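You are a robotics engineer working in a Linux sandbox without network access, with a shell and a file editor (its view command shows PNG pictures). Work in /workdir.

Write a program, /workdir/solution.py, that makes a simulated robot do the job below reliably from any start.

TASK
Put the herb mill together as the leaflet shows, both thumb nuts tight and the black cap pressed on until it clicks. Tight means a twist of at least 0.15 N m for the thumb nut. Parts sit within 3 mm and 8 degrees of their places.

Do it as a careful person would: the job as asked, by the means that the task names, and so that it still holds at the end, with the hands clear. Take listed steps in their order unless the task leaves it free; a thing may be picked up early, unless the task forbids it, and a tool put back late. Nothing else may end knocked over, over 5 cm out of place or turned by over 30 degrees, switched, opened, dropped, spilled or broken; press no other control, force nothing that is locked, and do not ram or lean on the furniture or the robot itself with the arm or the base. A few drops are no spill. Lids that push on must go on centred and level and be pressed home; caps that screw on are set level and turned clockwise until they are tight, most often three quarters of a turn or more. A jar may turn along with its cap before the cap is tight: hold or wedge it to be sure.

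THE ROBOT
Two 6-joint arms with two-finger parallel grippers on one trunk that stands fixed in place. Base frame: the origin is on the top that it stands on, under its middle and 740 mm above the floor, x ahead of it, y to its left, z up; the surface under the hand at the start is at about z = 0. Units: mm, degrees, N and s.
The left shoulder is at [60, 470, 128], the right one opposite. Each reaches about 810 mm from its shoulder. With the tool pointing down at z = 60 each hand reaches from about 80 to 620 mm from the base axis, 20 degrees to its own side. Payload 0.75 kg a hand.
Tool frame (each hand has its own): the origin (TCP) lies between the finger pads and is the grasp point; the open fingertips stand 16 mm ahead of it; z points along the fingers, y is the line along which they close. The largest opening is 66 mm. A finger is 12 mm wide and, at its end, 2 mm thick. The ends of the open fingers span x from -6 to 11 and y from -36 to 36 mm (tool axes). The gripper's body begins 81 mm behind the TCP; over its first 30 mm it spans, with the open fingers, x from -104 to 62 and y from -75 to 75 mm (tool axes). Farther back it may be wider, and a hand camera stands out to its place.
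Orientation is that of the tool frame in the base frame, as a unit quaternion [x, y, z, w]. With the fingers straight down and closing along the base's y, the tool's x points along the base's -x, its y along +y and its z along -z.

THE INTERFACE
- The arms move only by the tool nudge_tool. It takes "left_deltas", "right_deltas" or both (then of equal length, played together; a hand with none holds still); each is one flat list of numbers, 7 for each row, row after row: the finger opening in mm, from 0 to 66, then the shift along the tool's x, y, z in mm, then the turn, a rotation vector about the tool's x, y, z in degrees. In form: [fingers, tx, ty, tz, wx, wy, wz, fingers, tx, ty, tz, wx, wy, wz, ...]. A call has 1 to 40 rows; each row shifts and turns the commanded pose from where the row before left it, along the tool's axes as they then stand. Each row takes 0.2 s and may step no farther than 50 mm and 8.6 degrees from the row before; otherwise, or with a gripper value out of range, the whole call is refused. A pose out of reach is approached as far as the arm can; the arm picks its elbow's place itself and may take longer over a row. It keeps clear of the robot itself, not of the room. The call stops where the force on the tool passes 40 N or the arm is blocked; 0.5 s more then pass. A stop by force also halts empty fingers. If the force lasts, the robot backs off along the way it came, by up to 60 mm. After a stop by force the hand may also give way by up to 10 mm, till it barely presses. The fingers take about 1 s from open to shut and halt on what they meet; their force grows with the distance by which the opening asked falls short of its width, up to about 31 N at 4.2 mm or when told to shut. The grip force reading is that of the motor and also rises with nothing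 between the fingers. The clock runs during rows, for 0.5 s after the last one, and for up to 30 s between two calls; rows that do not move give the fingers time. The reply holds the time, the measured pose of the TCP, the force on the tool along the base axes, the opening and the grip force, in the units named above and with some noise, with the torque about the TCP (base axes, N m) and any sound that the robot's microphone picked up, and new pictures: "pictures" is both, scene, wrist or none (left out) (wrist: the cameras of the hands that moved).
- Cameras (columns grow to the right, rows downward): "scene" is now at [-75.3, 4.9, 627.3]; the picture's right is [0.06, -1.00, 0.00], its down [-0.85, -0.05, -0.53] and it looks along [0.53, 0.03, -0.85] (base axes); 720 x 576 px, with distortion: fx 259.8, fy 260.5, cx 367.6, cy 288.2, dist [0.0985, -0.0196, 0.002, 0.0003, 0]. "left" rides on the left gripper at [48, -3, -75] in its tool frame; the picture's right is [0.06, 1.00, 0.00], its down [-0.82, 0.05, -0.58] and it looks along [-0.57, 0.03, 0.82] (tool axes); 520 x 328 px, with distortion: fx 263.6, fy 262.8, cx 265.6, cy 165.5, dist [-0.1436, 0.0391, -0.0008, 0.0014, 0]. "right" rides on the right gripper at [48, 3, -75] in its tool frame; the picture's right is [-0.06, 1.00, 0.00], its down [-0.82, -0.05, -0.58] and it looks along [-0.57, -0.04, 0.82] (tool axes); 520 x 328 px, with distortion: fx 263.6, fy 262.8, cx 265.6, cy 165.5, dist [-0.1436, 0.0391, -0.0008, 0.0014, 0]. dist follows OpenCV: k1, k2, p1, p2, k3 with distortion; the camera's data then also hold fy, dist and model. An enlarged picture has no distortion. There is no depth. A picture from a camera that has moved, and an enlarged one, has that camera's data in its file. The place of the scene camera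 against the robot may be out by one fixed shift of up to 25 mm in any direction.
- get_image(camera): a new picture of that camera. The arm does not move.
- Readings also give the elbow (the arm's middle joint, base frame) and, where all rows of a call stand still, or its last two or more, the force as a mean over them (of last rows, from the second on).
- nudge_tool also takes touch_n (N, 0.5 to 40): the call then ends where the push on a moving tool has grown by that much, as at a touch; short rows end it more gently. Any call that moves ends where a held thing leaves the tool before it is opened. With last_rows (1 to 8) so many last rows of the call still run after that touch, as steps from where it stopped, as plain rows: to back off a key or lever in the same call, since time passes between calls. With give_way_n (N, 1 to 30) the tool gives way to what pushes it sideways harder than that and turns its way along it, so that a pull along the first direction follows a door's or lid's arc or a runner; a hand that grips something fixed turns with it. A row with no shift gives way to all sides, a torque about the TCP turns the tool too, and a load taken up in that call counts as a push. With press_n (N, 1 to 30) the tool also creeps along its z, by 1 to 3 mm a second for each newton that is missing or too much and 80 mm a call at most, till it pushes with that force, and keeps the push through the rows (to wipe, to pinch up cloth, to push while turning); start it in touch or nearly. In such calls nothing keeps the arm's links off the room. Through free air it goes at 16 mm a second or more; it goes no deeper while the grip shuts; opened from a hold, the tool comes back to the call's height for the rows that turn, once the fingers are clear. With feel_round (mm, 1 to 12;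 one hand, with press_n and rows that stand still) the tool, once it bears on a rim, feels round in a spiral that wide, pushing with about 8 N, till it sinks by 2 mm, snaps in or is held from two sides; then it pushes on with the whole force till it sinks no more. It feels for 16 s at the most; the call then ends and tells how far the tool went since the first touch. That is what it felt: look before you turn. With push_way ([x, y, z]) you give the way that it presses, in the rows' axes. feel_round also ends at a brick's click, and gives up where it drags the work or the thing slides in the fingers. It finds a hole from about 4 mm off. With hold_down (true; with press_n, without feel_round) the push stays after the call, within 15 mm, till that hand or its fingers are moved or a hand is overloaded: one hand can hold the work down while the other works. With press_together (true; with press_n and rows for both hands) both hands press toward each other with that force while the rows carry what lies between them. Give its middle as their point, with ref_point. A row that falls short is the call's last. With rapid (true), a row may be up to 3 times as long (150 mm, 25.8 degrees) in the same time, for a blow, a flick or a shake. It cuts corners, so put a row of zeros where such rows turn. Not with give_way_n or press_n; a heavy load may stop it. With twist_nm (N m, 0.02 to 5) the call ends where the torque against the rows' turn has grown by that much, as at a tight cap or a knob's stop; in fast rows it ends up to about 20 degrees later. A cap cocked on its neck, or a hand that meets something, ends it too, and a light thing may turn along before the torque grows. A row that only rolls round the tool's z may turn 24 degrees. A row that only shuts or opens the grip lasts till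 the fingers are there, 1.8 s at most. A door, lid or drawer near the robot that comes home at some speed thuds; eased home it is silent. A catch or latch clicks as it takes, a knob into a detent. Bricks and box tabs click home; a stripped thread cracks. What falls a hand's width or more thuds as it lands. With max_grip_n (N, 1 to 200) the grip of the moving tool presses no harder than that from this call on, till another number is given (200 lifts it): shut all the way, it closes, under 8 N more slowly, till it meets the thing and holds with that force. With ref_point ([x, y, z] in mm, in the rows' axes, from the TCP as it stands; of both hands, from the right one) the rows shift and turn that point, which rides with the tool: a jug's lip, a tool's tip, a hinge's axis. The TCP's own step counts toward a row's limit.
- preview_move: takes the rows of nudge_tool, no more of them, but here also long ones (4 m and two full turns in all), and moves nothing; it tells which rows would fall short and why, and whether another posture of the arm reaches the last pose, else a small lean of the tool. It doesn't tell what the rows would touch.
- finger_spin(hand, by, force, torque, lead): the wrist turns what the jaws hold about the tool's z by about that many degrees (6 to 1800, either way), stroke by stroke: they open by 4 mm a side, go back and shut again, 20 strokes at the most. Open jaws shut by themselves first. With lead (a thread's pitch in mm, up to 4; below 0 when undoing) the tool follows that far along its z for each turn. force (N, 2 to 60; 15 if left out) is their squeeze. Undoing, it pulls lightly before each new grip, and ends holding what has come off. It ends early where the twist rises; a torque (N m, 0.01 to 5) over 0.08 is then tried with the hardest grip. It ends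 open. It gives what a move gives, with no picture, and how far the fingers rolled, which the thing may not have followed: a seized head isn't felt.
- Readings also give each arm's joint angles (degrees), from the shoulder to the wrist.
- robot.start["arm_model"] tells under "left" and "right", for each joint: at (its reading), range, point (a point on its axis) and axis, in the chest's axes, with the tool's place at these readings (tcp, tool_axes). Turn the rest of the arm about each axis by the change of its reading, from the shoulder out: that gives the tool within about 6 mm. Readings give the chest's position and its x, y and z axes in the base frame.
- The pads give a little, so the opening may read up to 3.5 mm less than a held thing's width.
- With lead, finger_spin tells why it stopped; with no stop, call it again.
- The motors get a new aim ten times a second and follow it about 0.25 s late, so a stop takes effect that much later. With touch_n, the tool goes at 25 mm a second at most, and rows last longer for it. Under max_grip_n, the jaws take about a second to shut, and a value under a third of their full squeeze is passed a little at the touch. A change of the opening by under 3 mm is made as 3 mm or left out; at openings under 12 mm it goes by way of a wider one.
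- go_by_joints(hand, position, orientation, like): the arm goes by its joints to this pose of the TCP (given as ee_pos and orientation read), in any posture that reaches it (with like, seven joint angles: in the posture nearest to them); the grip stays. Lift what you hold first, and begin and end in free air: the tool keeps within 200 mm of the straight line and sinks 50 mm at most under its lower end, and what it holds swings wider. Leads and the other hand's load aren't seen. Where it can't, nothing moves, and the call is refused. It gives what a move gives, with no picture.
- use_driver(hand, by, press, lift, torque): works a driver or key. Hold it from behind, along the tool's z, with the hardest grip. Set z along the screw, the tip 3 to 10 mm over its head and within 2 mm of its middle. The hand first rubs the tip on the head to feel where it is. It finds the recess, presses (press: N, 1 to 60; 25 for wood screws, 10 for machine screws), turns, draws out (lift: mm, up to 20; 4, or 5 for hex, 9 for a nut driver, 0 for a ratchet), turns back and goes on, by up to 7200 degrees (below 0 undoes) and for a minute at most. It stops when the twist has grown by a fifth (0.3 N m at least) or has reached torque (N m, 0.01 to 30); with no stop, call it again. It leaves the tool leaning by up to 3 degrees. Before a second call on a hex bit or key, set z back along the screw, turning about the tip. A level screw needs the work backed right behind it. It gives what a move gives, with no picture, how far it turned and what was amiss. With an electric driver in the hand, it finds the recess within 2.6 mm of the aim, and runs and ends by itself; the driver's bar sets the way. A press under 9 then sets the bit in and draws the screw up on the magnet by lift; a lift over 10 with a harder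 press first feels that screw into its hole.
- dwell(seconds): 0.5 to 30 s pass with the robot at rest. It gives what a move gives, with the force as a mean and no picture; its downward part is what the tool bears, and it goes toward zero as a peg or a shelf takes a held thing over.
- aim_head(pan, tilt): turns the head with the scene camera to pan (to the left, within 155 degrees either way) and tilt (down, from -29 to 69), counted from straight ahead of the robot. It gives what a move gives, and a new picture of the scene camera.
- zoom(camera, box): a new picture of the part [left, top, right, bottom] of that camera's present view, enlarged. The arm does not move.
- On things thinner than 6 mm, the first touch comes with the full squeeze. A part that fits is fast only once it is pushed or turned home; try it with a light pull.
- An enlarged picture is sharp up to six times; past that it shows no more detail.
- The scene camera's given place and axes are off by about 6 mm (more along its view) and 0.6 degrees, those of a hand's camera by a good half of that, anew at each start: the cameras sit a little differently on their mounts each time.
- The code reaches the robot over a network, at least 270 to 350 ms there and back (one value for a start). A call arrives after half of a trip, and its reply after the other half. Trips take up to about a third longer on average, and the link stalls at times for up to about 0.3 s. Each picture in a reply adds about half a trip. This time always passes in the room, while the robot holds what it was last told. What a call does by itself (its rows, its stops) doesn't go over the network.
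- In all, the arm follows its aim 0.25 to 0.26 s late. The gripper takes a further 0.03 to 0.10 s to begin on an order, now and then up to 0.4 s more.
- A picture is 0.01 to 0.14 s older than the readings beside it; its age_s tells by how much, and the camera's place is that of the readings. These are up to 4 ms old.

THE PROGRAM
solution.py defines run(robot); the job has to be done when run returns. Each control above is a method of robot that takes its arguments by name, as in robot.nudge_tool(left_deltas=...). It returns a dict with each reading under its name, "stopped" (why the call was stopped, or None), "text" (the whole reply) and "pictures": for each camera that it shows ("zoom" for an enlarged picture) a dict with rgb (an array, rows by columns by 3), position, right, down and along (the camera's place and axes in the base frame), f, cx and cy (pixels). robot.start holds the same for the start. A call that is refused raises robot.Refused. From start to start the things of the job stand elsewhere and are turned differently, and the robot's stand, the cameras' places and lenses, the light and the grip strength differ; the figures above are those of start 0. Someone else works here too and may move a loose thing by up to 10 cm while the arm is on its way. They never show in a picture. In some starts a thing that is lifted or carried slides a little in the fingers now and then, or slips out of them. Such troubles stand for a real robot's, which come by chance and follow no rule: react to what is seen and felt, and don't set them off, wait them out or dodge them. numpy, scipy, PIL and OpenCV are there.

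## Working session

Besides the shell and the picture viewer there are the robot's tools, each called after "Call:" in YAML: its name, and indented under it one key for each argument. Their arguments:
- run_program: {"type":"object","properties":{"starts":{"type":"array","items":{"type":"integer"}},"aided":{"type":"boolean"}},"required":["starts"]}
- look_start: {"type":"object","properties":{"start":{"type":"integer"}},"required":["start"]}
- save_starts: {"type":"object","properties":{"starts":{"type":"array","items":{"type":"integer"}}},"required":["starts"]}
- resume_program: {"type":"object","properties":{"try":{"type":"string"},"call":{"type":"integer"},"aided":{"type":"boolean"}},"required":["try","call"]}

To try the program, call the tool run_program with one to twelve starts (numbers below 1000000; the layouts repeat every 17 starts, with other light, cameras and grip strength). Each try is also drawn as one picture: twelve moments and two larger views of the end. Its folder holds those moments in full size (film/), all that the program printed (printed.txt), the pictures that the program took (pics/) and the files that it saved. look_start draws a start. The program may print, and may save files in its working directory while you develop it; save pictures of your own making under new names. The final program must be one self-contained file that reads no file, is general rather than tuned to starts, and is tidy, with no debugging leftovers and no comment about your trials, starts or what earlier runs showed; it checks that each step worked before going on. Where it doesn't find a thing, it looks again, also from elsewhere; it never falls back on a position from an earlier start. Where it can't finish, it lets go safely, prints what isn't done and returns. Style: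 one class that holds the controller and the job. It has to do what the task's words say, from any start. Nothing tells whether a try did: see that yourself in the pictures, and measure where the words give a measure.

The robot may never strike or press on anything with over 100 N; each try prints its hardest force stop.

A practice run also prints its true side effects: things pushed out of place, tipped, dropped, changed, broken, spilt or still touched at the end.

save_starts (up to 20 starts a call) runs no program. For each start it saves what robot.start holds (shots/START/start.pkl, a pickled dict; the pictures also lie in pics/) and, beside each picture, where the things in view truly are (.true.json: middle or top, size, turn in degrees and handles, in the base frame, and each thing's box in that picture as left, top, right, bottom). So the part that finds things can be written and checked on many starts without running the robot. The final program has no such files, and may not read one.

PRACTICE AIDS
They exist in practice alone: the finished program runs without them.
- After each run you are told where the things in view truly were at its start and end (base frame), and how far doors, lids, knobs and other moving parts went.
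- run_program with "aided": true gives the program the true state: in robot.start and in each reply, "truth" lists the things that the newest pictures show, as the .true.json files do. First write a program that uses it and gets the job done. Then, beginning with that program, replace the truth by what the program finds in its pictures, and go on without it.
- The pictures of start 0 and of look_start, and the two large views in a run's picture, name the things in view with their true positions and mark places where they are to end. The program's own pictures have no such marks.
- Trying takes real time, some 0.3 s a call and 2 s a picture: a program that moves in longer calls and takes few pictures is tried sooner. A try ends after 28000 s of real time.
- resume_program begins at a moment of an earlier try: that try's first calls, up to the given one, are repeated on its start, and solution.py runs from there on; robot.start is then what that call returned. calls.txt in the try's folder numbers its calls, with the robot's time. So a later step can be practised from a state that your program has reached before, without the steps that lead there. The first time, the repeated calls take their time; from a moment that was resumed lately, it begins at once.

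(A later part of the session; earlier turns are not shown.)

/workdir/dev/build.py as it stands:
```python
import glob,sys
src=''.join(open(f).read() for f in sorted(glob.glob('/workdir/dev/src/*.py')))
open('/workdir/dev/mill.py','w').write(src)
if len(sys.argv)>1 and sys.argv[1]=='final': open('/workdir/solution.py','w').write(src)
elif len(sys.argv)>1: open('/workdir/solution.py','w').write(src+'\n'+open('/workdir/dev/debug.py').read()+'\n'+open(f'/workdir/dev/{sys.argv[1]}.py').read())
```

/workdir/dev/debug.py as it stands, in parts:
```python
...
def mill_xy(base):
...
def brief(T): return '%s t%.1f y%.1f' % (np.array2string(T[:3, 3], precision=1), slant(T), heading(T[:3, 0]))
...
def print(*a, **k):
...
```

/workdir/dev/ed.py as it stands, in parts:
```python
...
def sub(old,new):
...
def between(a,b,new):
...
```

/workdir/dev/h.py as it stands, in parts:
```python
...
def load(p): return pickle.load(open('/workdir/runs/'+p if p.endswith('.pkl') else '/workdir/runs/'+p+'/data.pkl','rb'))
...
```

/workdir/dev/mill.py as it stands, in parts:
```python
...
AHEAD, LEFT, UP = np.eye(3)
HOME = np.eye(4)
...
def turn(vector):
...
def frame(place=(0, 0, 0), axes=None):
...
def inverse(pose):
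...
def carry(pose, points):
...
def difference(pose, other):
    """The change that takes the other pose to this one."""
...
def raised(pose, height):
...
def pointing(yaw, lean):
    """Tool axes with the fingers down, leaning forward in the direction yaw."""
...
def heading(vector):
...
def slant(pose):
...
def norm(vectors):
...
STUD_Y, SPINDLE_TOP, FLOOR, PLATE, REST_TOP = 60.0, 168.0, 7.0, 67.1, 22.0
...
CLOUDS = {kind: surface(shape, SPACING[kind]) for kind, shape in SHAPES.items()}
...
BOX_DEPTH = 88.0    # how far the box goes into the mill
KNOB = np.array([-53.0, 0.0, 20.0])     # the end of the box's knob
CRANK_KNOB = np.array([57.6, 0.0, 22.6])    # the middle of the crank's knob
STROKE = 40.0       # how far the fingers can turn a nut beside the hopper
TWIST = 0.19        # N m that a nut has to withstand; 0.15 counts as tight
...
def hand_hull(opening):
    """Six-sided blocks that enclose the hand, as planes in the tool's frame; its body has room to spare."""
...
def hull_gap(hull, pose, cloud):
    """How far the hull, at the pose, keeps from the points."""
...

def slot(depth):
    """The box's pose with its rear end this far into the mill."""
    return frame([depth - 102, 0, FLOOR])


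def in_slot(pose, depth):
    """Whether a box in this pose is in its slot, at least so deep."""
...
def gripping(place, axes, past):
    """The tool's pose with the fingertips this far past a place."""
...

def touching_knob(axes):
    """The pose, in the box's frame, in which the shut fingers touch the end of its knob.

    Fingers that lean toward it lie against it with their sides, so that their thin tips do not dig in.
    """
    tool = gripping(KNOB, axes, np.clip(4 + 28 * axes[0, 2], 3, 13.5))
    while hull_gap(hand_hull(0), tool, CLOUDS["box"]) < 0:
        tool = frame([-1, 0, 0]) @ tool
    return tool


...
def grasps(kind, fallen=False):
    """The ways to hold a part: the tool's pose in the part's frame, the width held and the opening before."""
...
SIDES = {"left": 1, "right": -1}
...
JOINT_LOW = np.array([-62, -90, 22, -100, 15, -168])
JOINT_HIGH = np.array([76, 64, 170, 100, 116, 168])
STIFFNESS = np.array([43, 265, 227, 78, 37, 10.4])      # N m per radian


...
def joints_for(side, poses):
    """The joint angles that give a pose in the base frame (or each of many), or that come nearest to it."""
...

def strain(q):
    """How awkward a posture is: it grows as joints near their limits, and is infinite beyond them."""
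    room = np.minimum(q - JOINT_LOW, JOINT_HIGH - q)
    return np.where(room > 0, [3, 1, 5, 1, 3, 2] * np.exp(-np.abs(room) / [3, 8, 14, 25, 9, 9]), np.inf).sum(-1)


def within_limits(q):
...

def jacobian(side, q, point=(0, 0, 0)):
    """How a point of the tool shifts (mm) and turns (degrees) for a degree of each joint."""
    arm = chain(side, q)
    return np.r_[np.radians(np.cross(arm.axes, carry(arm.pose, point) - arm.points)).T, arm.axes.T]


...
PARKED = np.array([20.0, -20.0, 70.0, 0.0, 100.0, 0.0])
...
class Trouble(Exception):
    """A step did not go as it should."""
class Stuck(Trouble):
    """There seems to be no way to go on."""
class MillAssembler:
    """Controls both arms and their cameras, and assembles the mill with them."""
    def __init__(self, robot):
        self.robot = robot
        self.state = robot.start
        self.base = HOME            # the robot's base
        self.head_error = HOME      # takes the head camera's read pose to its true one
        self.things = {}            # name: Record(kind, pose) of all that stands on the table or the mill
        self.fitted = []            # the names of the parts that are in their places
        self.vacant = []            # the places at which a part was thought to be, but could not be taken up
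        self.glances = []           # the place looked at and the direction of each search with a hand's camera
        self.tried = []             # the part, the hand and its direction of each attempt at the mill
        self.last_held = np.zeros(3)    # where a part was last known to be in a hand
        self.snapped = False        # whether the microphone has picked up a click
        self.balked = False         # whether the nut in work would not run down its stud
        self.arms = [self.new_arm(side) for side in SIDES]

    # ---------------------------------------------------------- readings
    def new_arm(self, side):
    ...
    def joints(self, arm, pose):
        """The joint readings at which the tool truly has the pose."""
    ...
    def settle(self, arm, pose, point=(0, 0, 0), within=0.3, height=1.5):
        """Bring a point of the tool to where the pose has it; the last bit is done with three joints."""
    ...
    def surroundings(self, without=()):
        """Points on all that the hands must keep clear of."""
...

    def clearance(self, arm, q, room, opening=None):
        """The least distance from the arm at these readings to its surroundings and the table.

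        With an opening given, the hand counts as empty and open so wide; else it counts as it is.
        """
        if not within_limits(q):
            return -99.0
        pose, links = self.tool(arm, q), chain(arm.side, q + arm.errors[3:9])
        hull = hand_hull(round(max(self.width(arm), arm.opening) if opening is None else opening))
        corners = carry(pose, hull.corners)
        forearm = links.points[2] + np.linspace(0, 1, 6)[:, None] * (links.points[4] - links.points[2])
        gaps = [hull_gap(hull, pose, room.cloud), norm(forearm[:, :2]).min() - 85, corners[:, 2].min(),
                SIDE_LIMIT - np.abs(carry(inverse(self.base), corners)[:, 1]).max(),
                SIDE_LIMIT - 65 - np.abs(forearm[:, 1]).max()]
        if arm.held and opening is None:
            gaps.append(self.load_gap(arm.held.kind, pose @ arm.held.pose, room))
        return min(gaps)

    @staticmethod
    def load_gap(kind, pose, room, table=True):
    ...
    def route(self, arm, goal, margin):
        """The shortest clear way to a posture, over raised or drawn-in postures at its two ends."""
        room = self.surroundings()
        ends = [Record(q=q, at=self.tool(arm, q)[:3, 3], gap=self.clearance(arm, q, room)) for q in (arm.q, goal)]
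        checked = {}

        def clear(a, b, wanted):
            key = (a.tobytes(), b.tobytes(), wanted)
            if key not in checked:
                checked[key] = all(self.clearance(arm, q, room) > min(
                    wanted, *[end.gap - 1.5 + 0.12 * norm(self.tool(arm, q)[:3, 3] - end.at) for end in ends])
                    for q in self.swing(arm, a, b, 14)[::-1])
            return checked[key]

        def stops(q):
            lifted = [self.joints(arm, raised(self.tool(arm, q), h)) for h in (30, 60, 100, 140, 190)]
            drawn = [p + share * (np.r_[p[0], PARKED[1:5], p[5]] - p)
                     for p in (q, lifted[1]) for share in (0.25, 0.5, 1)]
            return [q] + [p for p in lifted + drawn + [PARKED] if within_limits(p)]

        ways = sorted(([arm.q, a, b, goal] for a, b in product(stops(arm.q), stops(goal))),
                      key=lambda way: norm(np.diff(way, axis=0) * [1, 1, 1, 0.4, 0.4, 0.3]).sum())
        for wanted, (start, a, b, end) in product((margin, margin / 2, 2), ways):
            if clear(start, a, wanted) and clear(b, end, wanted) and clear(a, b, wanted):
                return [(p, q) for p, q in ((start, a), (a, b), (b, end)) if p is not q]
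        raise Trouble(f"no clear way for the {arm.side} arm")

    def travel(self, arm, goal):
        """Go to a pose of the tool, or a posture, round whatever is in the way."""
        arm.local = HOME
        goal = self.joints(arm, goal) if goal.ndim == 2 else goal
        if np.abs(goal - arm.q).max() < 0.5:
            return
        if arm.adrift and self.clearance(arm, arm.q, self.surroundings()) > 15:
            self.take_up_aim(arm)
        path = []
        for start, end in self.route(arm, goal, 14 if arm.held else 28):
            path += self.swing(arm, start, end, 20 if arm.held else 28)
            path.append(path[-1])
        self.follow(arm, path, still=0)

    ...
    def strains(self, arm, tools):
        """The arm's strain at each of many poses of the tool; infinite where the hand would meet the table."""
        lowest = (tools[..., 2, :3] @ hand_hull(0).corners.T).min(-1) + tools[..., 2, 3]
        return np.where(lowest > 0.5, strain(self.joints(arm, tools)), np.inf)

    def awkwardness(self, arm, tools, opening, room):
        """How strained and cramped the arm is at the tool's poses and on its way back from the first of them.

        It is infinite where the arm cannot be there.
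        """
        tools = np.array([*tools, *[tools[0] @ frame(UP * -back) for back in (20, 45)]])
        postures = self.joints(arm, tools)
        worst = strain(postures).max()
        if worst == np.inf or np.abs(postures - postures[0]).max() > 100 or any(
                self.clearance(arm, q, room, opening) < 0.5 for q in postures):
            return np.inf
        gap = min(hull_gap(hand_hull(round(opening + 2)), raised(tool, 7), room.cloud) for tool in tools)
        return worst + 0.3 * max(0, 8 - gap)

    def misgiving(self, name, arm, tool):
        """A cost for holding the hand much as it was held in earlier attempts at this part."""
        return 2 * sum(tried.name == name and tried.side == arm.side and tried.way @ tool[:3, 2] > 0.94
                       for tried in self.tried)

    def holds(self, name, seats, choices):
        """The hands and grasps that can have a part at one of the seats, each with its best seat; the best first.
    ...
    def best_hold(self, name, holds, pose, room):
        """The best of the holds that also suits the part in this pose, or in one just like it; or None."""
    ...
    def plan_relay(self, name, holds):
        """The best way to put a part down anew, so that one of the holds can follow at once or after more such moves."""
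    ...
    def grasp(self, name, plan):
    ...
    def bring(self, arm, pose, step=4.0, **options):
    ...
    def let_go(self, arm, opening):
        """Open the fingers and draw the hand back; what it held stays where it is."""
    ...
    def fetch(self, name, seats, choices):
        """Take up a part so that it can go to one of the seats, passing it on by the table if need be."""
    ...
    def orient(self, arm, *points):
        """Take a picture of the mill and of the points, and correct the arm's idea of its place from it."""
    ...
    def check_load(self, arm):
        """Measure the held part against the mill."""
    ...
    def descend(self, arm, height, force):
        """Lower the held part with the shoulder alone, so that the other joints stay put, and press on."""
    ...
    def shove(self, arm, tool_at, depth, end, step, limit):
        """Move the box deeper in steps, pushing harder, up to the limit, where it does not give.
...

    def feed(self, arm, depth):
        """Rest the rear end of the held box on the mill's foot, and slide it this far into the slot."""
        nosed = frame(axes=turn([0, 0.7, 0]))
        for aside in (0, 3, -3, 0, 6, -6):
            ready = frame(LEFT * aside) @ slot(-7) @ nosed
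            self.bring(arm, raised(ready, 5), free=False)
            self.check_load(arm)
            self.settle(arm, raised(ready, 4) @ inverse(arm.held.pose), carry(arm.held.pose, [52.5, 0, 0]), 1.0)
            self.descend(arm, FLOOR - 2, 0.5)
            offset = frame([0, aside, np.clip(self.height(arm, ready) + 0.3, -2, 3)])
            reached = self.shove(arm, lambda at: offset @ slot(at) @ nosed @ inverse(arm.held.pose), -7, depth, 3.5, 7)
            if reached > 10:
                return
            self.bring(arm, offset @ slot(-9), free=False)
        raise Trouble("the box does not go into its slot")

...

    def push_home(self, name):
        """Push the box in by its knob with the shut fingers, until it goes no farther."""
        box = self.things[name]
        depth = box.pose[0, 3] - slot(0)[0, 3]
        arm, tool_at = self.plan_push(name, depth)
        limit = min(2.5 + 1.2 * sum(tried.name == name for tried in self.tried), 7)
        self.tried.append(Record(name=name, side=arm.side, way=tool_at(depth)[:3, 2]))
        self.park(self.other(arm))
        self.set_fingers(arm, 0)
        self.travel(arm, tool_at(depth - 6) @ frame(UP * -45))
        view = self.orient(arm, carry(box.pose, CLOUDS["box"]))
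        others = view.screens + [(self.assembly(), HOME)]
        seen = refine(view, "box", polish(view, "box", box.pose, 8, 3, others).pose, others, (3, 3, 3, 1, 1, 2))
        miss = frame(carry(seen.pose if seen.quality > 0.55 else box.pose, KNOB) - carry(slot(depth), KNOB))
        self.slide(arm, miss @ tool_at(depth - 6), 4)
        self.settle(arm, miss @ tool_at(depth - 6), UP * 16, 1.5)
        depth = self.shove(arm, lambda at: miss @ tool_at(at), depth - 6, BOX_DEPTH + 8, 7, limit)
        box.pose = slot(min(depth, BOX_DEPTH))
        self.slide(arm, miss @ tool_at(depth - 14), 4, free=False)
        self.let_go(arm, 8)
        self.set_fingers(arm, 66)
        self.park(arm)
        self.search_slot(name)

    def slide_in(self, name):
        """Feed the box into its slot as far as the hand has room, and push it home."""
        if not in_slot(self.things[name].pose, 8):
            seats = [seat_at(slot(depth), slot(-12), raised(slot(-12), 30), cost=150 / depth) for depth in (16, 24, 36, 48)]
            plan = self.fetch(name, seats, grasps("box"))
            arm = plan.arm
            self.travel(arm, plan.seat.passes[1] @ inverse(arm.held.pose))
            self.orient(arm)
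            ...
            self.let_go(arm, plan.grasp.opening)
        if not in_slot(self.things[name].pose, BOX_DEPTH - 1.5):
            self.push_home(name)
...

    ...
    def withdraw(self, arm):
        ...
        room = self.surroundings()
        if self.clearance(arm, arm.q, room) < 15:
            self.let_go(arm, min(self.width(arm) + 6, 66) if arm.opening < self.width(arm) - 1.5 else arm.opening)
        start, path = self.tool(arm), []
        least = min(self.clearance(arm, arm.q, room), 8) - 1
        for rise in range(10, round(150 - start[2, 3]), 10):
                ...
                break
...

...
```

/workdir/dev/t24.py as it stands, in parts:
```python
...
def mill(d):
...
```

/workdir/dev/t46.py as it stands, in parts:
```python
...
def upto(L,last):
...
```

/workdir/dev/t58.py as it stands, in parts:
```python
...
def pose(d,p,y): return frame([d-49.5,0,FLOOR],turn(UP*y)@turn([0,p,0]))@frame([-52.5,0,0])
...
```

```bash
cd /workdir/dev; cat > t67.py <<'E'
from t46 import *
m=upto(8,'box'); room=m.surroundings(['box']); a=m.arms[0]; cloud=CLOUDS['box'].astype(np.float32)
print(m.things['box'].pose.round(1))
def slot2(depth,slope):
    angle = slope * min(20, 13.5 * np.exp(-depth / 30))
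    return frame([depth - 49.5, 0, FLOOR], turn(UP * -0.65 * angle) @ turn([0, abs(angle), 0])) @ frame([-52.5, 0, 0])
G=[g for g in grasps('box') if g.width<9 and g.pose[1,2]<-.3]
for g in G:
  for s in (0.8,1,1.2):
    Q=[m.joints(a,slot2(d,s)@g.pose) for d in (-30,-20,-8,0,8,16,24,36,48)]
    if max(q[0] for q in Q)<76.8:
      print('y%.0f lean %.0f cam %.1f s%.1f'%(carry(g.pose,UP*12)[1],180-slant(g.pose),g.pose[2,0],s),'q1',np.array(Q)[:,0].round(1),'q4',np.array(Q)[[0,4,7,8],3].round(),'q5',np.array(Q)[[0,4,7,8],4].round(),'q6',np.array(Q)[[0,4,7,8],5].round(),'gap',[round(hull_gap(hand_hull(20),slot2(d,s)@g.pose,room.cloud)) for d in (-30,0,24,36,48)]); break
print([round(m.load_gap('box',raised(slot2(d,1),h),room),1) for d in (-36,-32,-28,-24) for h in (5,15,30)])
print([ (round(carry(g.pose,UP*12)[1]),round(180-slant(g.pose))) for g in G])
E
python3 t67.py
```

```text
[[  -1.    -0.1    0.   -49. ]
 [   0.1   -1.     0.  -178. ]
 [   0.     0.     1.     0. ]
 [   0.     0.     0.     1. ]]
y-14 lean 49 cam 0.8 s1.0 q1 [73.  70.9 70.7 73.3 74.9 75.8 76.1 75.6 74.4] q4 [ 92. 106. 123. 125.] q5 [35. 24. 19. 18.] q6 [81. 65. 47. 44.] gap [9, 5, 4, -1, -6]
y-14 lean 42 cam 0.7 s1.2 q1 [70.2 68.3 68.5 71.4 73.6 74.9 75.6 75.6 74.8] q4 [70. 75. 81. 82.] q5 [42. 26. 15. 14.] q6 [100.  96.  89.  87.] gap [-2, -5, -2, -3, -5]
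y0 lean 42 cam 0.7 s1.0 q1 [72.3 70.2 70.1 72.8 74.6 75.6 75.9 75.6 74.5] q4 [73. 78. 85. 86.] q5 [36. 23. 14. 13.] q6 [98. 93. 85. 83.] gap [10, 5, 5, 4, -1]
y-14 lean 35 cam 0.6 s1.2 q1 [71.4 69.7 69.8 72.6 74.6 75.9 76.5 76.6 75.8] q4 [57. 53. 45. 42.] q5 [45. 29. 19. 18.] q6 [113. 118. 126. 127.] gap [-5, -5, -4, -5, -6]
y0 lean 35 cam 0.6 s1.2 q1 [69.9 68.1 68.3 71.2 73.4 74.9 75.6 75.7 75. ] q4 [57. 54. 46. 45.] q5 [46. 30. 19. 18.] q6 [112. 116. 123. 124.] gap [-2, -1, 2, 2, 1]
y-14 lean 35 cam -0.6 s1.2 q1 [71.4 69.7 69.8 72.6 74.6 75.9 76.5 76.6 75.8] q4 [57. 53. 45. 42.] q5 [45. 29. 19. 18.] q6 [-67. -62. -54. -53.] gap [-5, -5, -4, -5, -6]
y-14 lean 42 cam -0.7 s1.2 q1 [70.2 68.3 68.5 71.4 73.6 74.9 75.6 75.6 74.8] q4 [70. 75. 81. 82.] q5 [42. 26. 15. 14.] q6 [-80. -84. -91. -93.] gap [-2, -5, -2, -3, -5]
y-14 lean 49 cam -0.8 s1.0 q1 [73.  70.9 70.7 73.3 74.9 75.8 76.1 75.6 74.4] q4 [ 92. 106. 123. 125.] q5 [35. 24. 19. 18.] q6 [ -99. -115. -133. -136.] gap [9, 5, 4, -1, -6]
[np.float64(6.8), np.float64(16.0), np.float64(17.4), np.float64(5.7), np.float64(13.5), np.float64(13.5), np.float64(5.7), np.float64(9.6), np.float64(9.6), np.float64(5.5), np.float64(5.9), np.float64(5.9)]
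[(-14, 49), (-14, 42), (0, 42), (-14, 35), (0, 35), (-14, 28), (0, 28), (-14, 21), (0, 21), (14, 21), (-14, 21), (0, 21), (-14, 28), (0, 28), (-14, 35), (-14, 42), (-14, 49)]
```

```bash
cd /workdir/dev; cat > t68.py <<'E'
from h import *
import glob
for f in sorted(glob.glob('/workdir/runs/06[12]_*/st/cap.pkl')+glob.glob('/workdir/runs/061_start76/st/collar.pkl')):
    m=MillAssembler.__new__(MillAssembler); vars(m).update(pickle.load(open(f,'rb'))); a=m.arms[0]; a.local=HOME
    c=mill_xy(frame(a.errors[:3])@m.base); Tb=frame([130,85,40],pointing(-88,33))
    print(f.split('/')[3],c,(m.joints(a,frame(np.r_[-c,0])@Tb)-joints_for('left',Tb)).round(1),'yaw %.1f'%heading(m.base[:3,0]))
E
python3 t68.py; tail -60 /workdir/runs/061_start76/log.txt | cut -c1-200 | head -5; grep -E "checkpoint|PRINT" /workdir/runs/061_start76/log.txt | cut -c1-150 | head -40
```

```text
061_start73 [300.  80.] [-0.7 -0.1 -0.4  1.6  1.2  1.9] yaw 0.0
061_start76 [200.  80.] [ 3.3  0.4 -0.8 -8.7 -2.5  5.9] yaw 0.2
061_start77 [350.  30.] [-2.3 -0.1 -0.1  3.7  3.5 -4.6] yaw 0.1
061_start78 [350.  80.] [-1.2  0.4 -0.7  1.2  2.2 -2.3] yaw 0.1
061_start79 [300.  30.] [ 1.5  0.5 -0.8 -5.2 -0.7  1.4] yaw 0.1
061_start80 [350.  30.] [ 1.6  0.4 -0.2 -4.6 -2.3  2.2] yaw 0.5
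061_start81 [350.  80.] [-0.   0.2 -0.5 -0.   0.5 -0. ] yaw -0.2
061_start82 [300.  80.] [ 1.3 -0.  -0.3 -4.1 -1.5  4.9] yaw -0.3
062_start84 [350.  30.] [-1.5  0.5 -0.7  1.3  2.9 -1.3] yaw 0.1
062_start85 [350.  30.] [ 1.   0.2 -0.6 -2.3 -0.4  5.4] yaw -0.2
062_start86 [350.  80.] [ 1.   0.8 -1.4 -5.   0.7  3.6] yaw -0.8
062_start87 [350.  30.] [-0.7  0.3 -0.6  0.4  2.3 -2. ] yaw 0.0
062_start88 [350.  30.] [ 1.   0.5 -0.9 -3.7  0.6 -0.7] yaw 0.0
062_start89 [350.  30.] [ 0.9  0.2 -0.6 -2.9 -0.   4.2] yaw 0.3
062_start90 [300.  80.] [-0.7  0.1 -0.6  1.2  1.   2.4] yaw -0.3
062_start91 [300.  80.] [-0.1 -0.1 -0.3  0.8 -0.2  3. ] yaw 0.2
062_start94 [350.  30.] [-2.3 -0.  -0.2  3.3  3.7 -4.1] yaw -0.4
062_start95 [350.  80.] [-1.1  0.4 -0.8  1.   2.1 -2. ] yaw -0.4
062_start96 [300.  30.] [ 1.5  0.5 -0.7 -4.7 -0.7  0.9] yaw 0.4
062_start97 [350.  30.] [ 1.7  0.3 -0.4 -5.1 -2.1  3. ] yaw -0.2
=== checkpoint trouble615 call 615 clock 1724.8 cpu 332
 #623 orient q 0.85 [ 1.2   2.32  1.43 -0.19  0.14 -0.06]
 #623 search_mill crank q 0.32/0.92 [  1.3   0.2 148.5] t1.2 y135.3 
 #623 search_mill crank q 0.36/0.97 [ -0.5   0.  149.8] t1.0 y134.0 
 #623 search_mill crank q 0.30/0.97 [ -1.6  -1.6 153.2] t1.0 y135.4 
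=== checkpoint ready call 48 clock 109.2 cpu 28
=== checkpoint spindle call 77 clock 162.9 cpu 30
PRINT Attempt 1 to fit the ring failed: the ring slipped out of the fingers.
=== checkpoint trouble87 call 87 clock 186.6 cpu 32
=== checkpoint stock98 call 98 clock 208.8 cpu 41
=== checkpoint ring call 132 clock 269.4 cpu 44
=== checkpoint hopper call 171 clock 344.0 cpu 51
=== checkpoint first_nut call 309 clock 729.9 cpu 64
PRINT Attempt 1 to fit the second nut failed: the second nut slipped out of the fingers.
=== checkpoint trouble334 call 334 clock 793.3 cpu 68
=== checkpoint stock348 call 348 clock 826.3 cpu 78
=== checkpoint second_nut call 439 clock 1095.7 cpu 86
=== checkpoint lid call 462 clock 1139.8 cpu 88
=== checkpoint collar call 489 clock 1188.8 cpu 91
PRINT Attempt 1 to fit the crank failed: the crank slipped out of the fingers.
=== checkpoint trouble501 call 501 clock 1217.4 cpu 92
=== checkpoint stock615 call 615 clock 1724.8 cpu 332
PRINT Attempt 2 to fit the crank failed: the crank is nowhere to be seen.
=== checkpoint trouble615 call 615 clock 1724.8 cpu 332
=== checkpoint stock727 call 727 clock 2252.7 cpu 563
PRINT Attempt 3 to fit the crank failed: the crank is nowhere to be seen.
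=== checkpoint trouble727 call 727 clock 2252.7 cpu 563
=== checkpoint stock841 call 841 clock 2805.8 cpu 818
PRINT Attempt 4 to fit the crank failed: the crank is nowhere to be seen.
PRINT Giving up: it was not possible to fit the crank. Parts not fitted: crank, cap, box.
```

```bash
cd /workdir/dev; cat ed.py; cat > e.py <<'E'
from ed import *
sub('''def slot(depth):
    """The box's pose with its rear end this far into the mill."""
    return frame([depth - 102, 0, FLOOR])
''','''def slot(depth, slope=0.0):
    """The box's pose with its rear end this far into the mill.

    With a slope it comes from above and from one side (the left if above 0), and straightens as it goes in.
    """
    angle = slope * min(20, 13.5 * np.exp(-depth / 30))
    return frame([depth - 49.5, 0, FLOOR], turn(UP * -0.65 * angle) @ turn([0, abs(angle), 0])) @ frame(AHEAD * -52.5)
''')
sub('''def touching_knob(axes):
    """The pose, in the box's frame, in which the shut fingers touch the end of its knob.

    Fingers that lean toward it lie against it with their sides, so that their thin tips do not dig in.
    """
    tool = gripping(KNOB, axes, np.clip(4 + 28 * axes[0, 2], 3, 13.5))
''','''def touching_knob(axes, short=0.0):
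    """The pose, in the box's frame, in which the shut fingers touch the end of its knob, drawn back by short.

    Fingers that lean toward it lie against it with their sides, so that their thin tips do not dig in.
    """
    tool = gripping(KNOB, axes, np.clip(4 + 28 * axes[0, 2], 3, 13.5) - short)
''')
sub('''JOINT_HIGH = np.array([76, 64, 170, 100, 116, 168])
''','''JOINT_HIGH = np.array([76, 64, 170, 100, 116, 168])
LEEWAY = np.array([0.9, 0, 0, 35, 6, 0])     # how far the joints may go past these limits where nothing else will do
''')
between('def strain(q):','def jacobian','''def joint_room(q):
    """How far each joint is from its nearer limit."""
    return np.minimum(q - JOINT_LOW, JOINT_HIGH - q)


def strain(q, leeway):
    """How awkward a posture is: it grows as joints near their limits, and is infinite beyond the leeway."""
    room = joint_room(q)
    return np.where(room > -leeway, [3, 1, 5, 1, 3, 2] * np.exp(-room / [3, 8, 14, 25, 9, 9]), np.inf).sum(-1)


''')
sub('''        self.arms = [self.new_arm(side) for side in SIDES]
''','''        self.cramped = False        # whether the slot is so near the robot that the box has to go in from the side
        self.arms = [self.new_arm(side) for side in SIDES]
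''')
sub('''    def clearance(self, arm, q, room, opening=None):
        """The least distance from the arm at these readings to its surroundings and the table.

        With an opening given, the hand counts as empty and open so wide; else it counts as it is.
        """
        if not within_limits(q):
            return -99.0
''','''    def excess(self, q):
        """By how many degrees the posture is beyond the joints' limits."""
        return max(0.0, -np.min(joint_room(q) + LEEWAY * self.cramped))

    def clearance(self, arm, q, room, opening=None):
        """The least distance from the arm at these readings to its surroundings and the table.

        With an opening given, the hand counts as empty and open so wide; else it counts as it is.
        It is below 0 for a posture that is beyond the joints' limits.
        """
''')
sub('''            gaps.append(self.load_gap(arm.held.kind, pose @ arm.held.pose, room))
        return min(gaps)
''','''            gaps.append(self.load_gap(arm.held.kind, pose @ arm.held.pose, room))
        return min(*gaps, -self.excess(q) or np.inf)
''')
sub('''[PARKED] if within_limits(p)]''','''[PARKED] if not self.excess(p)]''')
sub('''strain(self.joints(arm, tools)), np.inf)''','''strain(self.joints(arm, tools), LEEWAY * self.cramped), np.inf)''')
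sub('''worst = strain(postures).max()''','''worst = strain(postures, LEEWAY * self.cramped).max()''')
E
python3 e.py; grep -n "within_limits\|strain(" src/*.py
```

```text
import glob
def _find(text):
    hits=[p for p in sorted(glob.glob('/workdir/dev/src/*.py')) if text in open(p).read()]
    assert len(hits)==1 and open(hits[0]).read().count(text)==1,(hits,text[:70]); return hits[0]
def sub(old,new):
    p=_find(old); s=open(p).read(); open(p,'w').write(s.replace(old,new))
def between(a,b,new):
    p=_find(a); s=open(p).read(); i=s.index(a); j=s.index(b,i) if b else len(s); open(p,'w').write(s[:i]+new+s[j:])
src/40_arm.py:48:def strain(q, leeway):
src/60_finding.py:141:            return unseen.mean() + 0.03 * strain(q) + 0.1 * steep + 0.25 * stale
src/70_handling.py:7:        return np.where(lowest > 0.5, strain(self.joints(arm, tools), LEEWAY * self.cramped), np.inf)
src/70_handling.py:16:        worst = strain(postures, LEEWAY * self.cramped).max()
```

```bash
cd /workdir/dev; cat > e.py <<'E'
from ed import *
sub('''    def clearance(self, arm, q, room, opening=None):
        """The least distance from the arm at these readings to its surroundings and the table.

        With an opening given, the hand counts as empty and open so wide; else it counts as it is.
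        It is below 0 for a posture that is beyond the joints' limits.
        """
''','''    def clearance(self, arm, q, room, opening=None):
        """The gap round the arm at these readings; far below 0 if they are beyond the joints' limits."""
        return -99.0 if self.excess(q) else self.gap(arm, q, room, opening)

    def gap(self, arm, q, room, opening=None):
        """The least distance from the arm at these readings to its surroundings and the table.

        With an opening given, the hand counts as empty and open so wide; else it counts as it is.
        """
''')
sub("min(*gaps, -self.excess(q) or np.inf)","min(gaps)")
sub("gap=self.clearance(arm, q, room)) for q in (arm.q, goal)]","gap=self.gap(arm, q, room)) for q in (arm.q, goal)]")
sub("checked[key] = all(self.clearance(arm, q, room) > min(","checked[key] = all(self.gap(arm, q, room) > min(")
sub("[PARKED] if not self.excess(p)]","[PARKED] if self.excess(p) <= 1.5 * self.excess(q)]")
sub("if arm.adrift and self.clearance(arm, arm.q, self.surroundings()) > 15:","if arm.adrift and self.gap(arm, arm.q, self.surroundings()) > 15:")
sub("        if self.clearance(arm, arm.q, room) < 15:","        if self.gap(arm, arm.q, room) < 15:")
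sub("least = min(self.clearance(arm, arm.q, room), 8) - 1","least = min(self.gap(arm, arm.q, room), 8) - 1")
sub("0.03 * strain(q) +","0.03 * strain(q, 0) +")
between('    def feed(self, arm, depth):','    def push_home(self, name):','''    def feed(self, arm, depth, slope):
        """Rest the rear end of the held box on the mill's foot, and slide it this far into the slot."""
        nosed, start = frame(axes=turn([0, 0.7 * (not slope), 0])), -7 - 13 * abs(slope)
        for aside in (0, 3, -3, 0, 6, -6):
            ready = frame(LEFT * aside) @ slot(start, slope) @ nosed
            self.bring(arm, raised(ready, 5), free=False)
            self.check_load(arm)
            self.settle(arm, raised(ready, 4) @ inverse(arm.held.pose), carry(arm.held.pose, BOX_END), 1.0)
            self.descend(arm, ready[2, 3] - 2, 0.5)
            height = (carry(self.load(arm), BOX_END) - carry(ready, BOX_END))[2] if slope else self.height(arm, ready)
            offset = frame([0, aside, np.clip(height + 0.3, -2, 3)])
            reached = self.shove(arm, lambda at: offset @ slot(at, slope) @ nosed @ inverse(arm.held.pose),
                                 start, depth, 3.5, 7)
            if reached > 10:
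                return
            self.bring(arm, offset @ slot(start - 2, slope), free=False)
        raise Trouble("the box does not go into its slot")

    def pushing_ways(self, arm):
        """The tool's axes to choose from for pushing the box; where it is cramped, the fingers come in edgewise."""
        if self.cramped:
            return [turn([0, back, 0]) @ pointing(-90 * SIDES[arm.side], lean) @ turn(UP * (roll + flip))
                    for back, lean, roll, flip in product(range(-4, 29, 2), (29, 33, 37), (-8, 0, 8), (0, 180))]
        return [pointing(yaw, lean) @ turn(UP * roll) for yaw, lean, roll in
                product(range(-105, 106, 15), range(10, 61, 10), range(0, 360, 90)) if pointing(yaw, lean)[0, 2] < 0.55]

    def plan_push(self, name, depth):
        """The best hand for pushing the box home from this depth, and the tool's pose for each depth."""
        def course(first, last):
            swing = difference(last, first)[3:]
            return lambda at: slot(at) @ touching_knob(
                turn(swing * np.clip((at - depth) / max(BOX_DEPTH - depth, 10), 0, 1)) @ first[:3, :3], short)

        room, best = self.surroundings([name]), Record(cost=np.inf)
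        short, end = (5, BOX_DEPTH - 2.5) if self.cramped else (0, BOX_DEPTH + 6)
        for arm in self.arms:
            tools = [touching_knob(axes, short) for axes in self.pushing_ways(arm)]
            starts, ends = (sorted([(self.awkwardness(arm, [slot(at) @ tool], 0, room) + self.misgiving(name, arm, tool), k)
                                    for k, tool in enumerate(tools)])[:25] for at in (depth - 6, end))
            for (near, a), (far, b) in product(starts, ends):
                cost = near + far + norm(difference(tools[b], tools[a])[3:]) / 15
                if cost < best.cost:
                    tool_at = course(tools[a], tools[b])
                    passes = [tool_at(at) for at in np.linspace(depth, min(end, BOX_DEPTH), 9)]
                    if self.awkwardness(arm, passes, 0, room) < np.inf:
                        best = Record(arm=arm, tool_at=tool_at, cost=cost)
        if best.cost == np.inf:
            raise Stuck("no hand can push the box home")
        return best.arm, best.tool_at

''')
between('    def slide_in(self, name):','        if not in_slot(self.things[name].pose, BOX_DEPTH - 1.5):','''    def box_seats(self, name):
        """The depths to which the box may be fed into its slot: level if a hand can do that, else on a slope."""
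        def seats(slopes, depths):
            return [Record(pose=slot(depth, slope), slope=slope, depth=depth, cost=150 / depth + 10 * abs(slope),
                           passes=[slot(-12 - 20 * abs(slope), slope), raised(slot(-12 - 20 * abs(slope), slope), 30),
                                   *[slot(at, slope) for at in (0, 8, 16) if slope]])
                    for slope, depth in product(slopes, depths)]

        self.cramped = self.cramped or not self.holds(name, seats([0], [16]), grasps("box"))
        if self.cramped:
            return seats(np.arange(0.6, 1.5, 0.1) * np.sign(-self.base[1, 3]), (16, 24, 36))
        return seats([0], (16, 24, 36, 48))

    def slide_in(self, name):
        """Feed the box into its slot as far as the hand has room, and push it home."""
        seats = self.box_seats(name)
        if not in_slot(self.things[name].pose, 8):
            plan = self.fetch(name, seats, grasps("box"))
            arm, seat = plan.arm, plan.seat
            self.travel(arm, seat.passes[1] @ inverse(arm.held.pose))
            self.orient(arm)
            self.bring(arm, raised(seat.passes[0], 8), free=False)
            self.feed(arm, seat.depth, seat.slope)
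            self.let_go(arm, plan.grasp.opening)
''')
sub('''KNOB = np.array([-53.0, 0.0, 20.0])     # the end of the box's knob
''','''KNOB = np.array([-53.0, 0.0, 20.0])     # the end of the box's knob
BOX_END = np.array([52.5, 0.0, 0.0])    # the middle of the box's rear lower edge
''')
sub("@ frame(AHEAD * -52.5)","@ frame(-BOX_END)")
E
python3 e.py; python3 build.py; cat > t69.py <<'E'
from t46 import *
import sys,time
for off in map(float,sys.argv[1:]):
  m=upto(8,'box'); a=m.arms[0]; a.errors[3]=-off; t=time.time(); s='off %.1f:'%off
  S=m.box_seats('box'); E=m.holds('box',S,grasps('box'))
  for e in E[:3]: s+=' [y%.0f lean %.0f s%.1f d%d c%.0f]'%(carry(e.grasp.pose,UP*12)[1],180-slant(e.grasp.pose),e.seat.slope,e.seat.depth,e.cost)
  if E:
    p=m.best_hold('box',E,m.things['box'].pose,m.surroundings(['box']))
    if not p:
      try: r=m.plan_relay('box',E); s+=' relay %s %.0f %s'%(r.arm.side,r.cost,brief(r.seat.pose)); p=m.best_hold('box',E,r.seat.pose,m.surroundings(['box']))
      except Trouble: s+=' NORELAY'
    s+=' direct' if p else ' no direct'
  for d in (16,24,36,70):
    try: arm,w=m.plan_push('box',d); s+='\n   push %d'%d+''.join(' %s gap %.1f'%(m.joints(arm,w(x)).round(),m.gap(arm,m.joints(arm,w(x)),m.surroundings(['box']),0)) for x in (d,86))
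    except Trouble: s+='\n   NOPUSH %d'%d
  print(s,'%.0fs'%(time.time()-t),flush=True)
E
export OMP_NUM_THREADS=1 OPENBLAS_NUM_THREADS=1; (timeout 550 python3 t69.py 0 -2 3 > a.txt 2>&1 &  timeout 550 python3 t69.py 1 2 > b.txt 2>&1; wait); cat a.txt b.txt
```

```text
off 0.0: [y0 lean 35 s1.0 d36 c31] [y0 lean 42 s1.0 d36 c31] [y-14 lean 49 s1.1 d24 c37] relay right 35 [  90. -290.    0.] t0.0 y0.0 direct
   NOPUSH 16
   NOPUSH 24
   NOPUSH 36
   NOPUSH 70 26s
off -2.0: [y0 lean 35 s0.8 d36 c26] [y14 lean 21 s0.9 d36 c26] [y0 lean 28 s0.9 d24 c28] relay left 32 [270. 310.   0.] t0.0 y0.0 direct
   NOPUSH 16
   push 24 [ 76.   3. 135.  64.  24. -63.] gap 1.1 [ 76.   2. 134.  19.  11. -23.] gap 0.7
   NOPUSH 36
   NOPUSH 70 39s
off 3.0: [y0 lean 42 s1.3 d16 c38] relay right 44 [   0. -290.    0.] t0.0 y-30.0 direct
   NOPUSH 16
   NOPUSH 24
   NOPUSH 36
   NOPUSH 70 23s
off 1.0: [y0 lean 42 s1.0 d36 c33] [y-14 lean 49 s1.2 d24 c39] [y-14 lean 49 s1.2 d24 c39] relay right 37 [  90. -290.    0.] t0.0 y0.0 direct
   NOPUSH 16
   NOPUSH 24
   NOPUSH 36
   NOPUSH 70 26s
off 2.0: [y0 lean 42 s1.2 d36 c36] [y-14 lean 49 s1.2 d24 c41] [y-14 lean 49 s1.2 d24 c41] relay right 40 [  90. -290.    0.] t0.0 y0.0 direct
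   NOPUSH 16
   NOPUSH 24
   NOPUSH 36
   NOPUSH 70 24s
```

```bash
cd /workdir/dev; cat > t70.py <<'E'
from t46 import *
m=upto(8,'box'); a=m.arms[0]; m.cramped=True; room=m.surroundings(['box'])
for d in (85.5,30):
  R=[]
  for back, lean, roll in product(range(-4, 29, 2), (25,29, 33, 37,41), (-16,-8, 0, 8,16)):
    ax=turn([0, back, 0]) @ pointing(-90, lean) @ turn(UP * roll); T=slot(d)@touching_knob(ax,5); q=m.joints(a,T)
    if q[0]<77.2: R.append(([round(m.gap(a,m.joints(a,T@frame(UP*-b)),room,0),1) for b in (0,20,45)],(back,lean,roll),q.round(1),m.joints(a,T@frame(UP*-45)).round(1),carry(T,UP*16).round(1)))
  for r in sorted(R,key=lambda r:-min(r[0]))[:12]: print(*r)
  print()
E
python3 t70.py
```

```text
[1.0, 8.2, 14.3] (0, 29, -16) [ 77.1   3.1 130.7  19.7  18.8 -14.1] [ 76.   -5.9 131.9  15.2  26.5 -10. ] [-74.5   0.5  27.9]
[-0.3, 6.2, 13.2] (2, 29, -16) [ 75.8   3.2 130.4  25.4  20.3 -19.6] [ 74.4  -5.6 131.5  20.   27.9 -14.7] [-74.4   0.9  28.6]
[-0.6, 8.6, 16.4] (-2, 37, -16) [ 77.1   2.  137.   54.5   7.5 -49.8] [ 76.   -8.4 139.8  29.7  13.9 -25.4] [-74.5   0.1  27.2]
[-0.8, 7.9, 15.1] (0, 33, -16) [ 76.5   2.4 133.8  32.7  13.6 -27.4] [ 75.2  -7.3 135.7  23.   20.9 -18.1] [-74.5   0.5  27.8]
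[-0.9, 7.5, 13.7] (0, 33, -8) [ 76.3   2.4 133.7  33.   13.7 -35.9] [ 75.   -7.2 135.7  23.2  21.  -26.5] [-73.5   0.5  27.8]
[-1.1, 4.1, 11.0] (-2, 37, 0) [ 76.9   2.  137.   54.9   7.7 -66.4] [ 75.7  -8.4 139.7  30.1  14.  -42. ] [-73.5   0.1  27.2]
[-1.4, 7.7, 13.6] (-2, 37, -8) [ 76.9   2.  137.   54.9   7.7 -58.4] [ 75.7  -8.4 139.7  30.1  14.  -34. ] [-73.5   0.1  27.2]
[-1.7, 8.2, 15.3] (-2, 41, -16) [  76.5    2.   139.8  107.4    7.7 -103.1] [ 75.   -9.  143.3  57.7   9.8 -54. ] [-74.5   0.2  27.2]
[-2.1, 7.5, 15.2] (0, 37, -16) [ 75.8   2.  136.8  59.3   9.9 -54.3] [ 74.3  -8.3 139.4  36.6  15.9 -32.2] [-74.5   0.6  27.8]
[-2.1, 6.4, 12.4] (0, 37, -8) [ 75.6   2.  136.7  59.5  10.  -62.7] [ 74.   -8.2 139.4  36.9  16.  -40.7] [-73.5   0.6  27.8]
[-2.1, 6.7, 14.0] (2, 33, -16) [ 75.2   2.5 133.5  38.8  15.5 -33.2] [ 73.5  -7.1 135.4  28.3  22.7 -23.4] [-74.4   1.   28.5]
[-2.2, 2.9, 10.2] (0, 37, 0) [ 75.6   2.  136.7  59.5  10.  -70.7] [ 74.   -8.2 139.4  36.9  16.  -48.7] [-73.5   0.6  27.8]

[5.6, 16.1, 18.1] (18, 25, -16) [ 77.2   5.5 128.   43.6  32.1 -27.5] [ 73.9  -2.2 128.3  37.5  39.4 -22.5] [-132.4    0.8   28.7]
[4.9, 5.9, 9.3] (18, 25, -8) [ 77.    5.5 127.9  43.6  32.2 -35.6] [ 73.7  -2.2 128.2  37.5  39.5 -30.7] [-131.4    0.8   28.7]
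[4.8, 6.4, 17.0] (18, 37, 16) [ 76.4   3.2 137.4  78.9  22.9 -94.4] [ 72.3  -6.4 139.9  63.4  27.8 -80.6] [-130.5    1.2   28.5]
[3.7, 4.6, 13.3] (18, 33, 8) [ 76.4   3.6 134.4  64.   25.  -71.7] [ 72.7  -5.4 136.1  52.4  31.1 -61.6] [-130.5    1.1   28.6]
[3.5, 3.5, 9.6] (18, 29, 0) [ 76.6   4.4 131.2  52.3  28.3 -52.3] [ 73.1  -3.9 132.2  44.   35.2 -45.2] [-130.5    1.    28.7]
[3.3, 13.8, 18.5] (18, 29, -16) [ 77.    4.4 131.3  52.4  28.1 -36. ] [ 73.5  -4.  132.3  43.9  34.9 -28.9] [-132.5    1.    28.7]
[3.0, 12.2, 15.3] (20, 25, -16) [ 76.    6.  127.8  46.5  33.8 -30.2] [ 72.4  -1.5 128.1  40.3  40.9 -25.2] [-132.4    0.8   28.7]
[2.9, 5.9, 8.7] (20, 25, -8) [ 75.8   6.1 127.7  46.5  33.9 -38.3] [ 72.2  -1.4 128.   40.3  41.  -33.4] [-131.4    0.8   28.7]
[2.9, 4.8, 14.2] (20, 37, 16) [ 75.2   3.7 137.2  79.9  25.1 -95.2] [ 70.8  -5.7 139.6  65.5  30.1 -82.6] [-130.5    1.2   28.5]
[2.5, 13.8, 16.7] (18, 29, -8) [ 76.8   4.4 131.2  52.4  28.2 -44.2] [ 73.3  -3.9 132.2  43.9  35.  -37.1] [-131.5    1.    28.7]
[2.1, 10.5, 19.3] (18, 41, 16) [  76.4    3.1  140.4   96.2   22.5 -111.5] [ 72.1  -7.1 143.6  77.5  25.7 -94.7] [-130.5    1.3   28.4]
[2.0, 3.4, 9.7] (20, 33, 8) [ 75.3   4.2 134.2  66.1  27.1 -73.6] [ 71.1  -4.6 135.8  54.9  33.1 -64.1] [-130.4    1.1   28.6]
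```

```bash
cd /workdir/dev; cat > e.py <<'E'
from ed import *
between('    def awkwardness(self','    def misgiving','''    def awkwardness(self, arm, tools, opening, room, spare=0.0):
        """How strained and cramped the arm is at the tool's poses and on its way back from the first of them.

        It is infinite where the arm cannot be there; so much (mm) of its hull's spare room may be used up, at a cost.
        """
        tools = np.array([*tools, *[tools[0] @ frame(UP * -back) for back in (20, 45)]])
        postures, lack = self.joints(arm, tools), 0.0
        worst = strain(postures, LEEWAY * self.cramped).max()
        if worst == np.inf or np.abs(postures - postures[0]).max() > 100:
            return np.inf
        for q in postures:
            lack = max(lack, 0.5 - self.gap(arm, q, room, opening))
            if lack > spare:
                return np.inf
        gap = min(hull_gap(hand_hull(round(opening + 2)), raised(tool, 7), room.cloud) for tool in tools)
        return worst + 0.3 * max(0, 8 - gap) + 4 * lack

''')
sub("range(-4, 29, 2), (29, 33, 37), (-8, 0, 8), (0, 180))]","range(-4, 31, 2), (27, 30, 33, 36), (-16, -8, 0), (0, 180))]")
sub("@ turn(UP * (roll + flip))","@ turn(UP * (side * roll + flip))")
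sub("""        if self.cramped:
            return [turn([0, back, 0]) @ pointing(-90 * SIDES[arm.side], lean)""","""        side = SIDES[arm.side]
        if self.cramped:
            return [turn([0, back, 0]) @ pointing(-90 * side, lean)""")
sub("""        room, best = self.surroundings([name]), Record(cost=np.inf)
        short, end = (5, BOX_DEPTH - 2.5) if self.cramped else (0, BOX_DEPTH + 6)
""","""        room, best = self.surroundings([name]), Record(cost=np.inf)
        short, spare, end = (6, 3.5, BOX_DEPTH - 1) if self.cramped else (0, 0, BOX_DEPTH + 6)
""")
sub("""            starts, ends = (sorted([(self.awkwardness(arm, [slot(at) @ tool], 0, room) + self.misgiving(name, arm, tool), k)
                                    for k, tool in enumerate(tools)])[:25] for at in (depth - 6, end))
""","""            starts, ends = (sorted((self.awkwardness(arm, [slot(at) @ tool], 0, room, spare)
                                    + self.misgiving(name, arm, tool), k) for k, tool in enumerate(tools))[:25]
                            for at in (depth - 6, end))
""")
sub("self.awkwardness(arm, passes, 0, room) < np.inf","self.awkwardness(arm, passes, 0, room, spare) < np.inf")
E
python3 e.py; python3 build.py; export OMP_NUM_THREADS=1 OPENBLAS_NUM_THREADS=1; (timeout 550 python3 t69.py 0 -2 3 > a.txt 2>&1 &  timeout 550 python3 t69.py 1 2 > b.txt 2>&1; wait); cat a.txt b.txt
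```

```text
off 0.0: [y0 lean 35 s1.0 d36 c31] [y0 lean 42 s1.0 d36 c31] [y-14 lean 49 s1.1 d24 c37] relay right 35 [  90. -290.    0.] t0.0 y0.0 direct
   NOPUSH 16
   push 24 [ 76.   6. 130.  53.  33. -52.] gap 1.8 [ 76.   3. 131.  25.  18. -20.] gap 1.0
   push 36 [ 75.   5. 129.  50.  33. -35.] gap 2.8 [ 76.   3. 131.  24.  18. -19.] gap 1.0
   push 70 [ 76.   2. 134.  46.  18. -37.] gap -3.0 [ 76.   3. 132.  25.  18. -20.] gap 0.8 57s
off -2.0: [y0 lean 35 s0.8 d36 c26] [y14 lean 21 s0.9 d36 c26] [y0 lean 28 s0.9 d24 c28] relay left 32 [270. 310.   0.] t0.0 y0.0 direct
   push 16 [ 74.   6. 130.  56.  34. -37.] gap -1.3 [ 74.   3. 131.  24.  18. -19.] gap 1.0
   push 24 [ 74.   6. 130.  53.  33. -52.] gap 1.8 [ 74.   3. 131.  25.  18. -20.] gap 1.0
   push 36 [ 73.   5. 129.  50.  33. -35.] gap 2.8 [ 74.   3. 131.  24.  18. -19.] gap 1.0
   push 70 [ 74.   3. 131.  35.  21. -27.] gap -1.5 [ 74.   3. 131.  24.  18. -19.] gap 1.0 41s
off 3.0: [y0 lean 42 s1.3 d16 c38] relay right 44 [   0. -290.    0.] t0.0 y-30.0 direct
   NOPUSH 16
   NOPUSH 24
   NOPUSH 36
   NOPUSH 70 35s
off 1.0: [y0 lean 42 s1.0 d36 c33] [y-14 lean 49 s1.2 d24 c39] [y-14 lean 49 s1.2 d24 c39] relay right 37 [  90. -290.    0.] t0.0 y0.0 direct
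   NOPUSH 16
   NOPUSH 24
   NOPUSH 36
   NOPUSH 70 93s
off 2.0: [y0 lean 42 s1.2 d36 c36] [y-14 lean 49 s1.2 d24 c41] [y-14 lean 49 s1.2 d24 c41] relay right 40 [  90. -290.    0.] t0.0 y0.0 direct
   NOPUSH 16
   NOPUSH 24
   NOPUSH 36
   NOPUSH 70 57s
```

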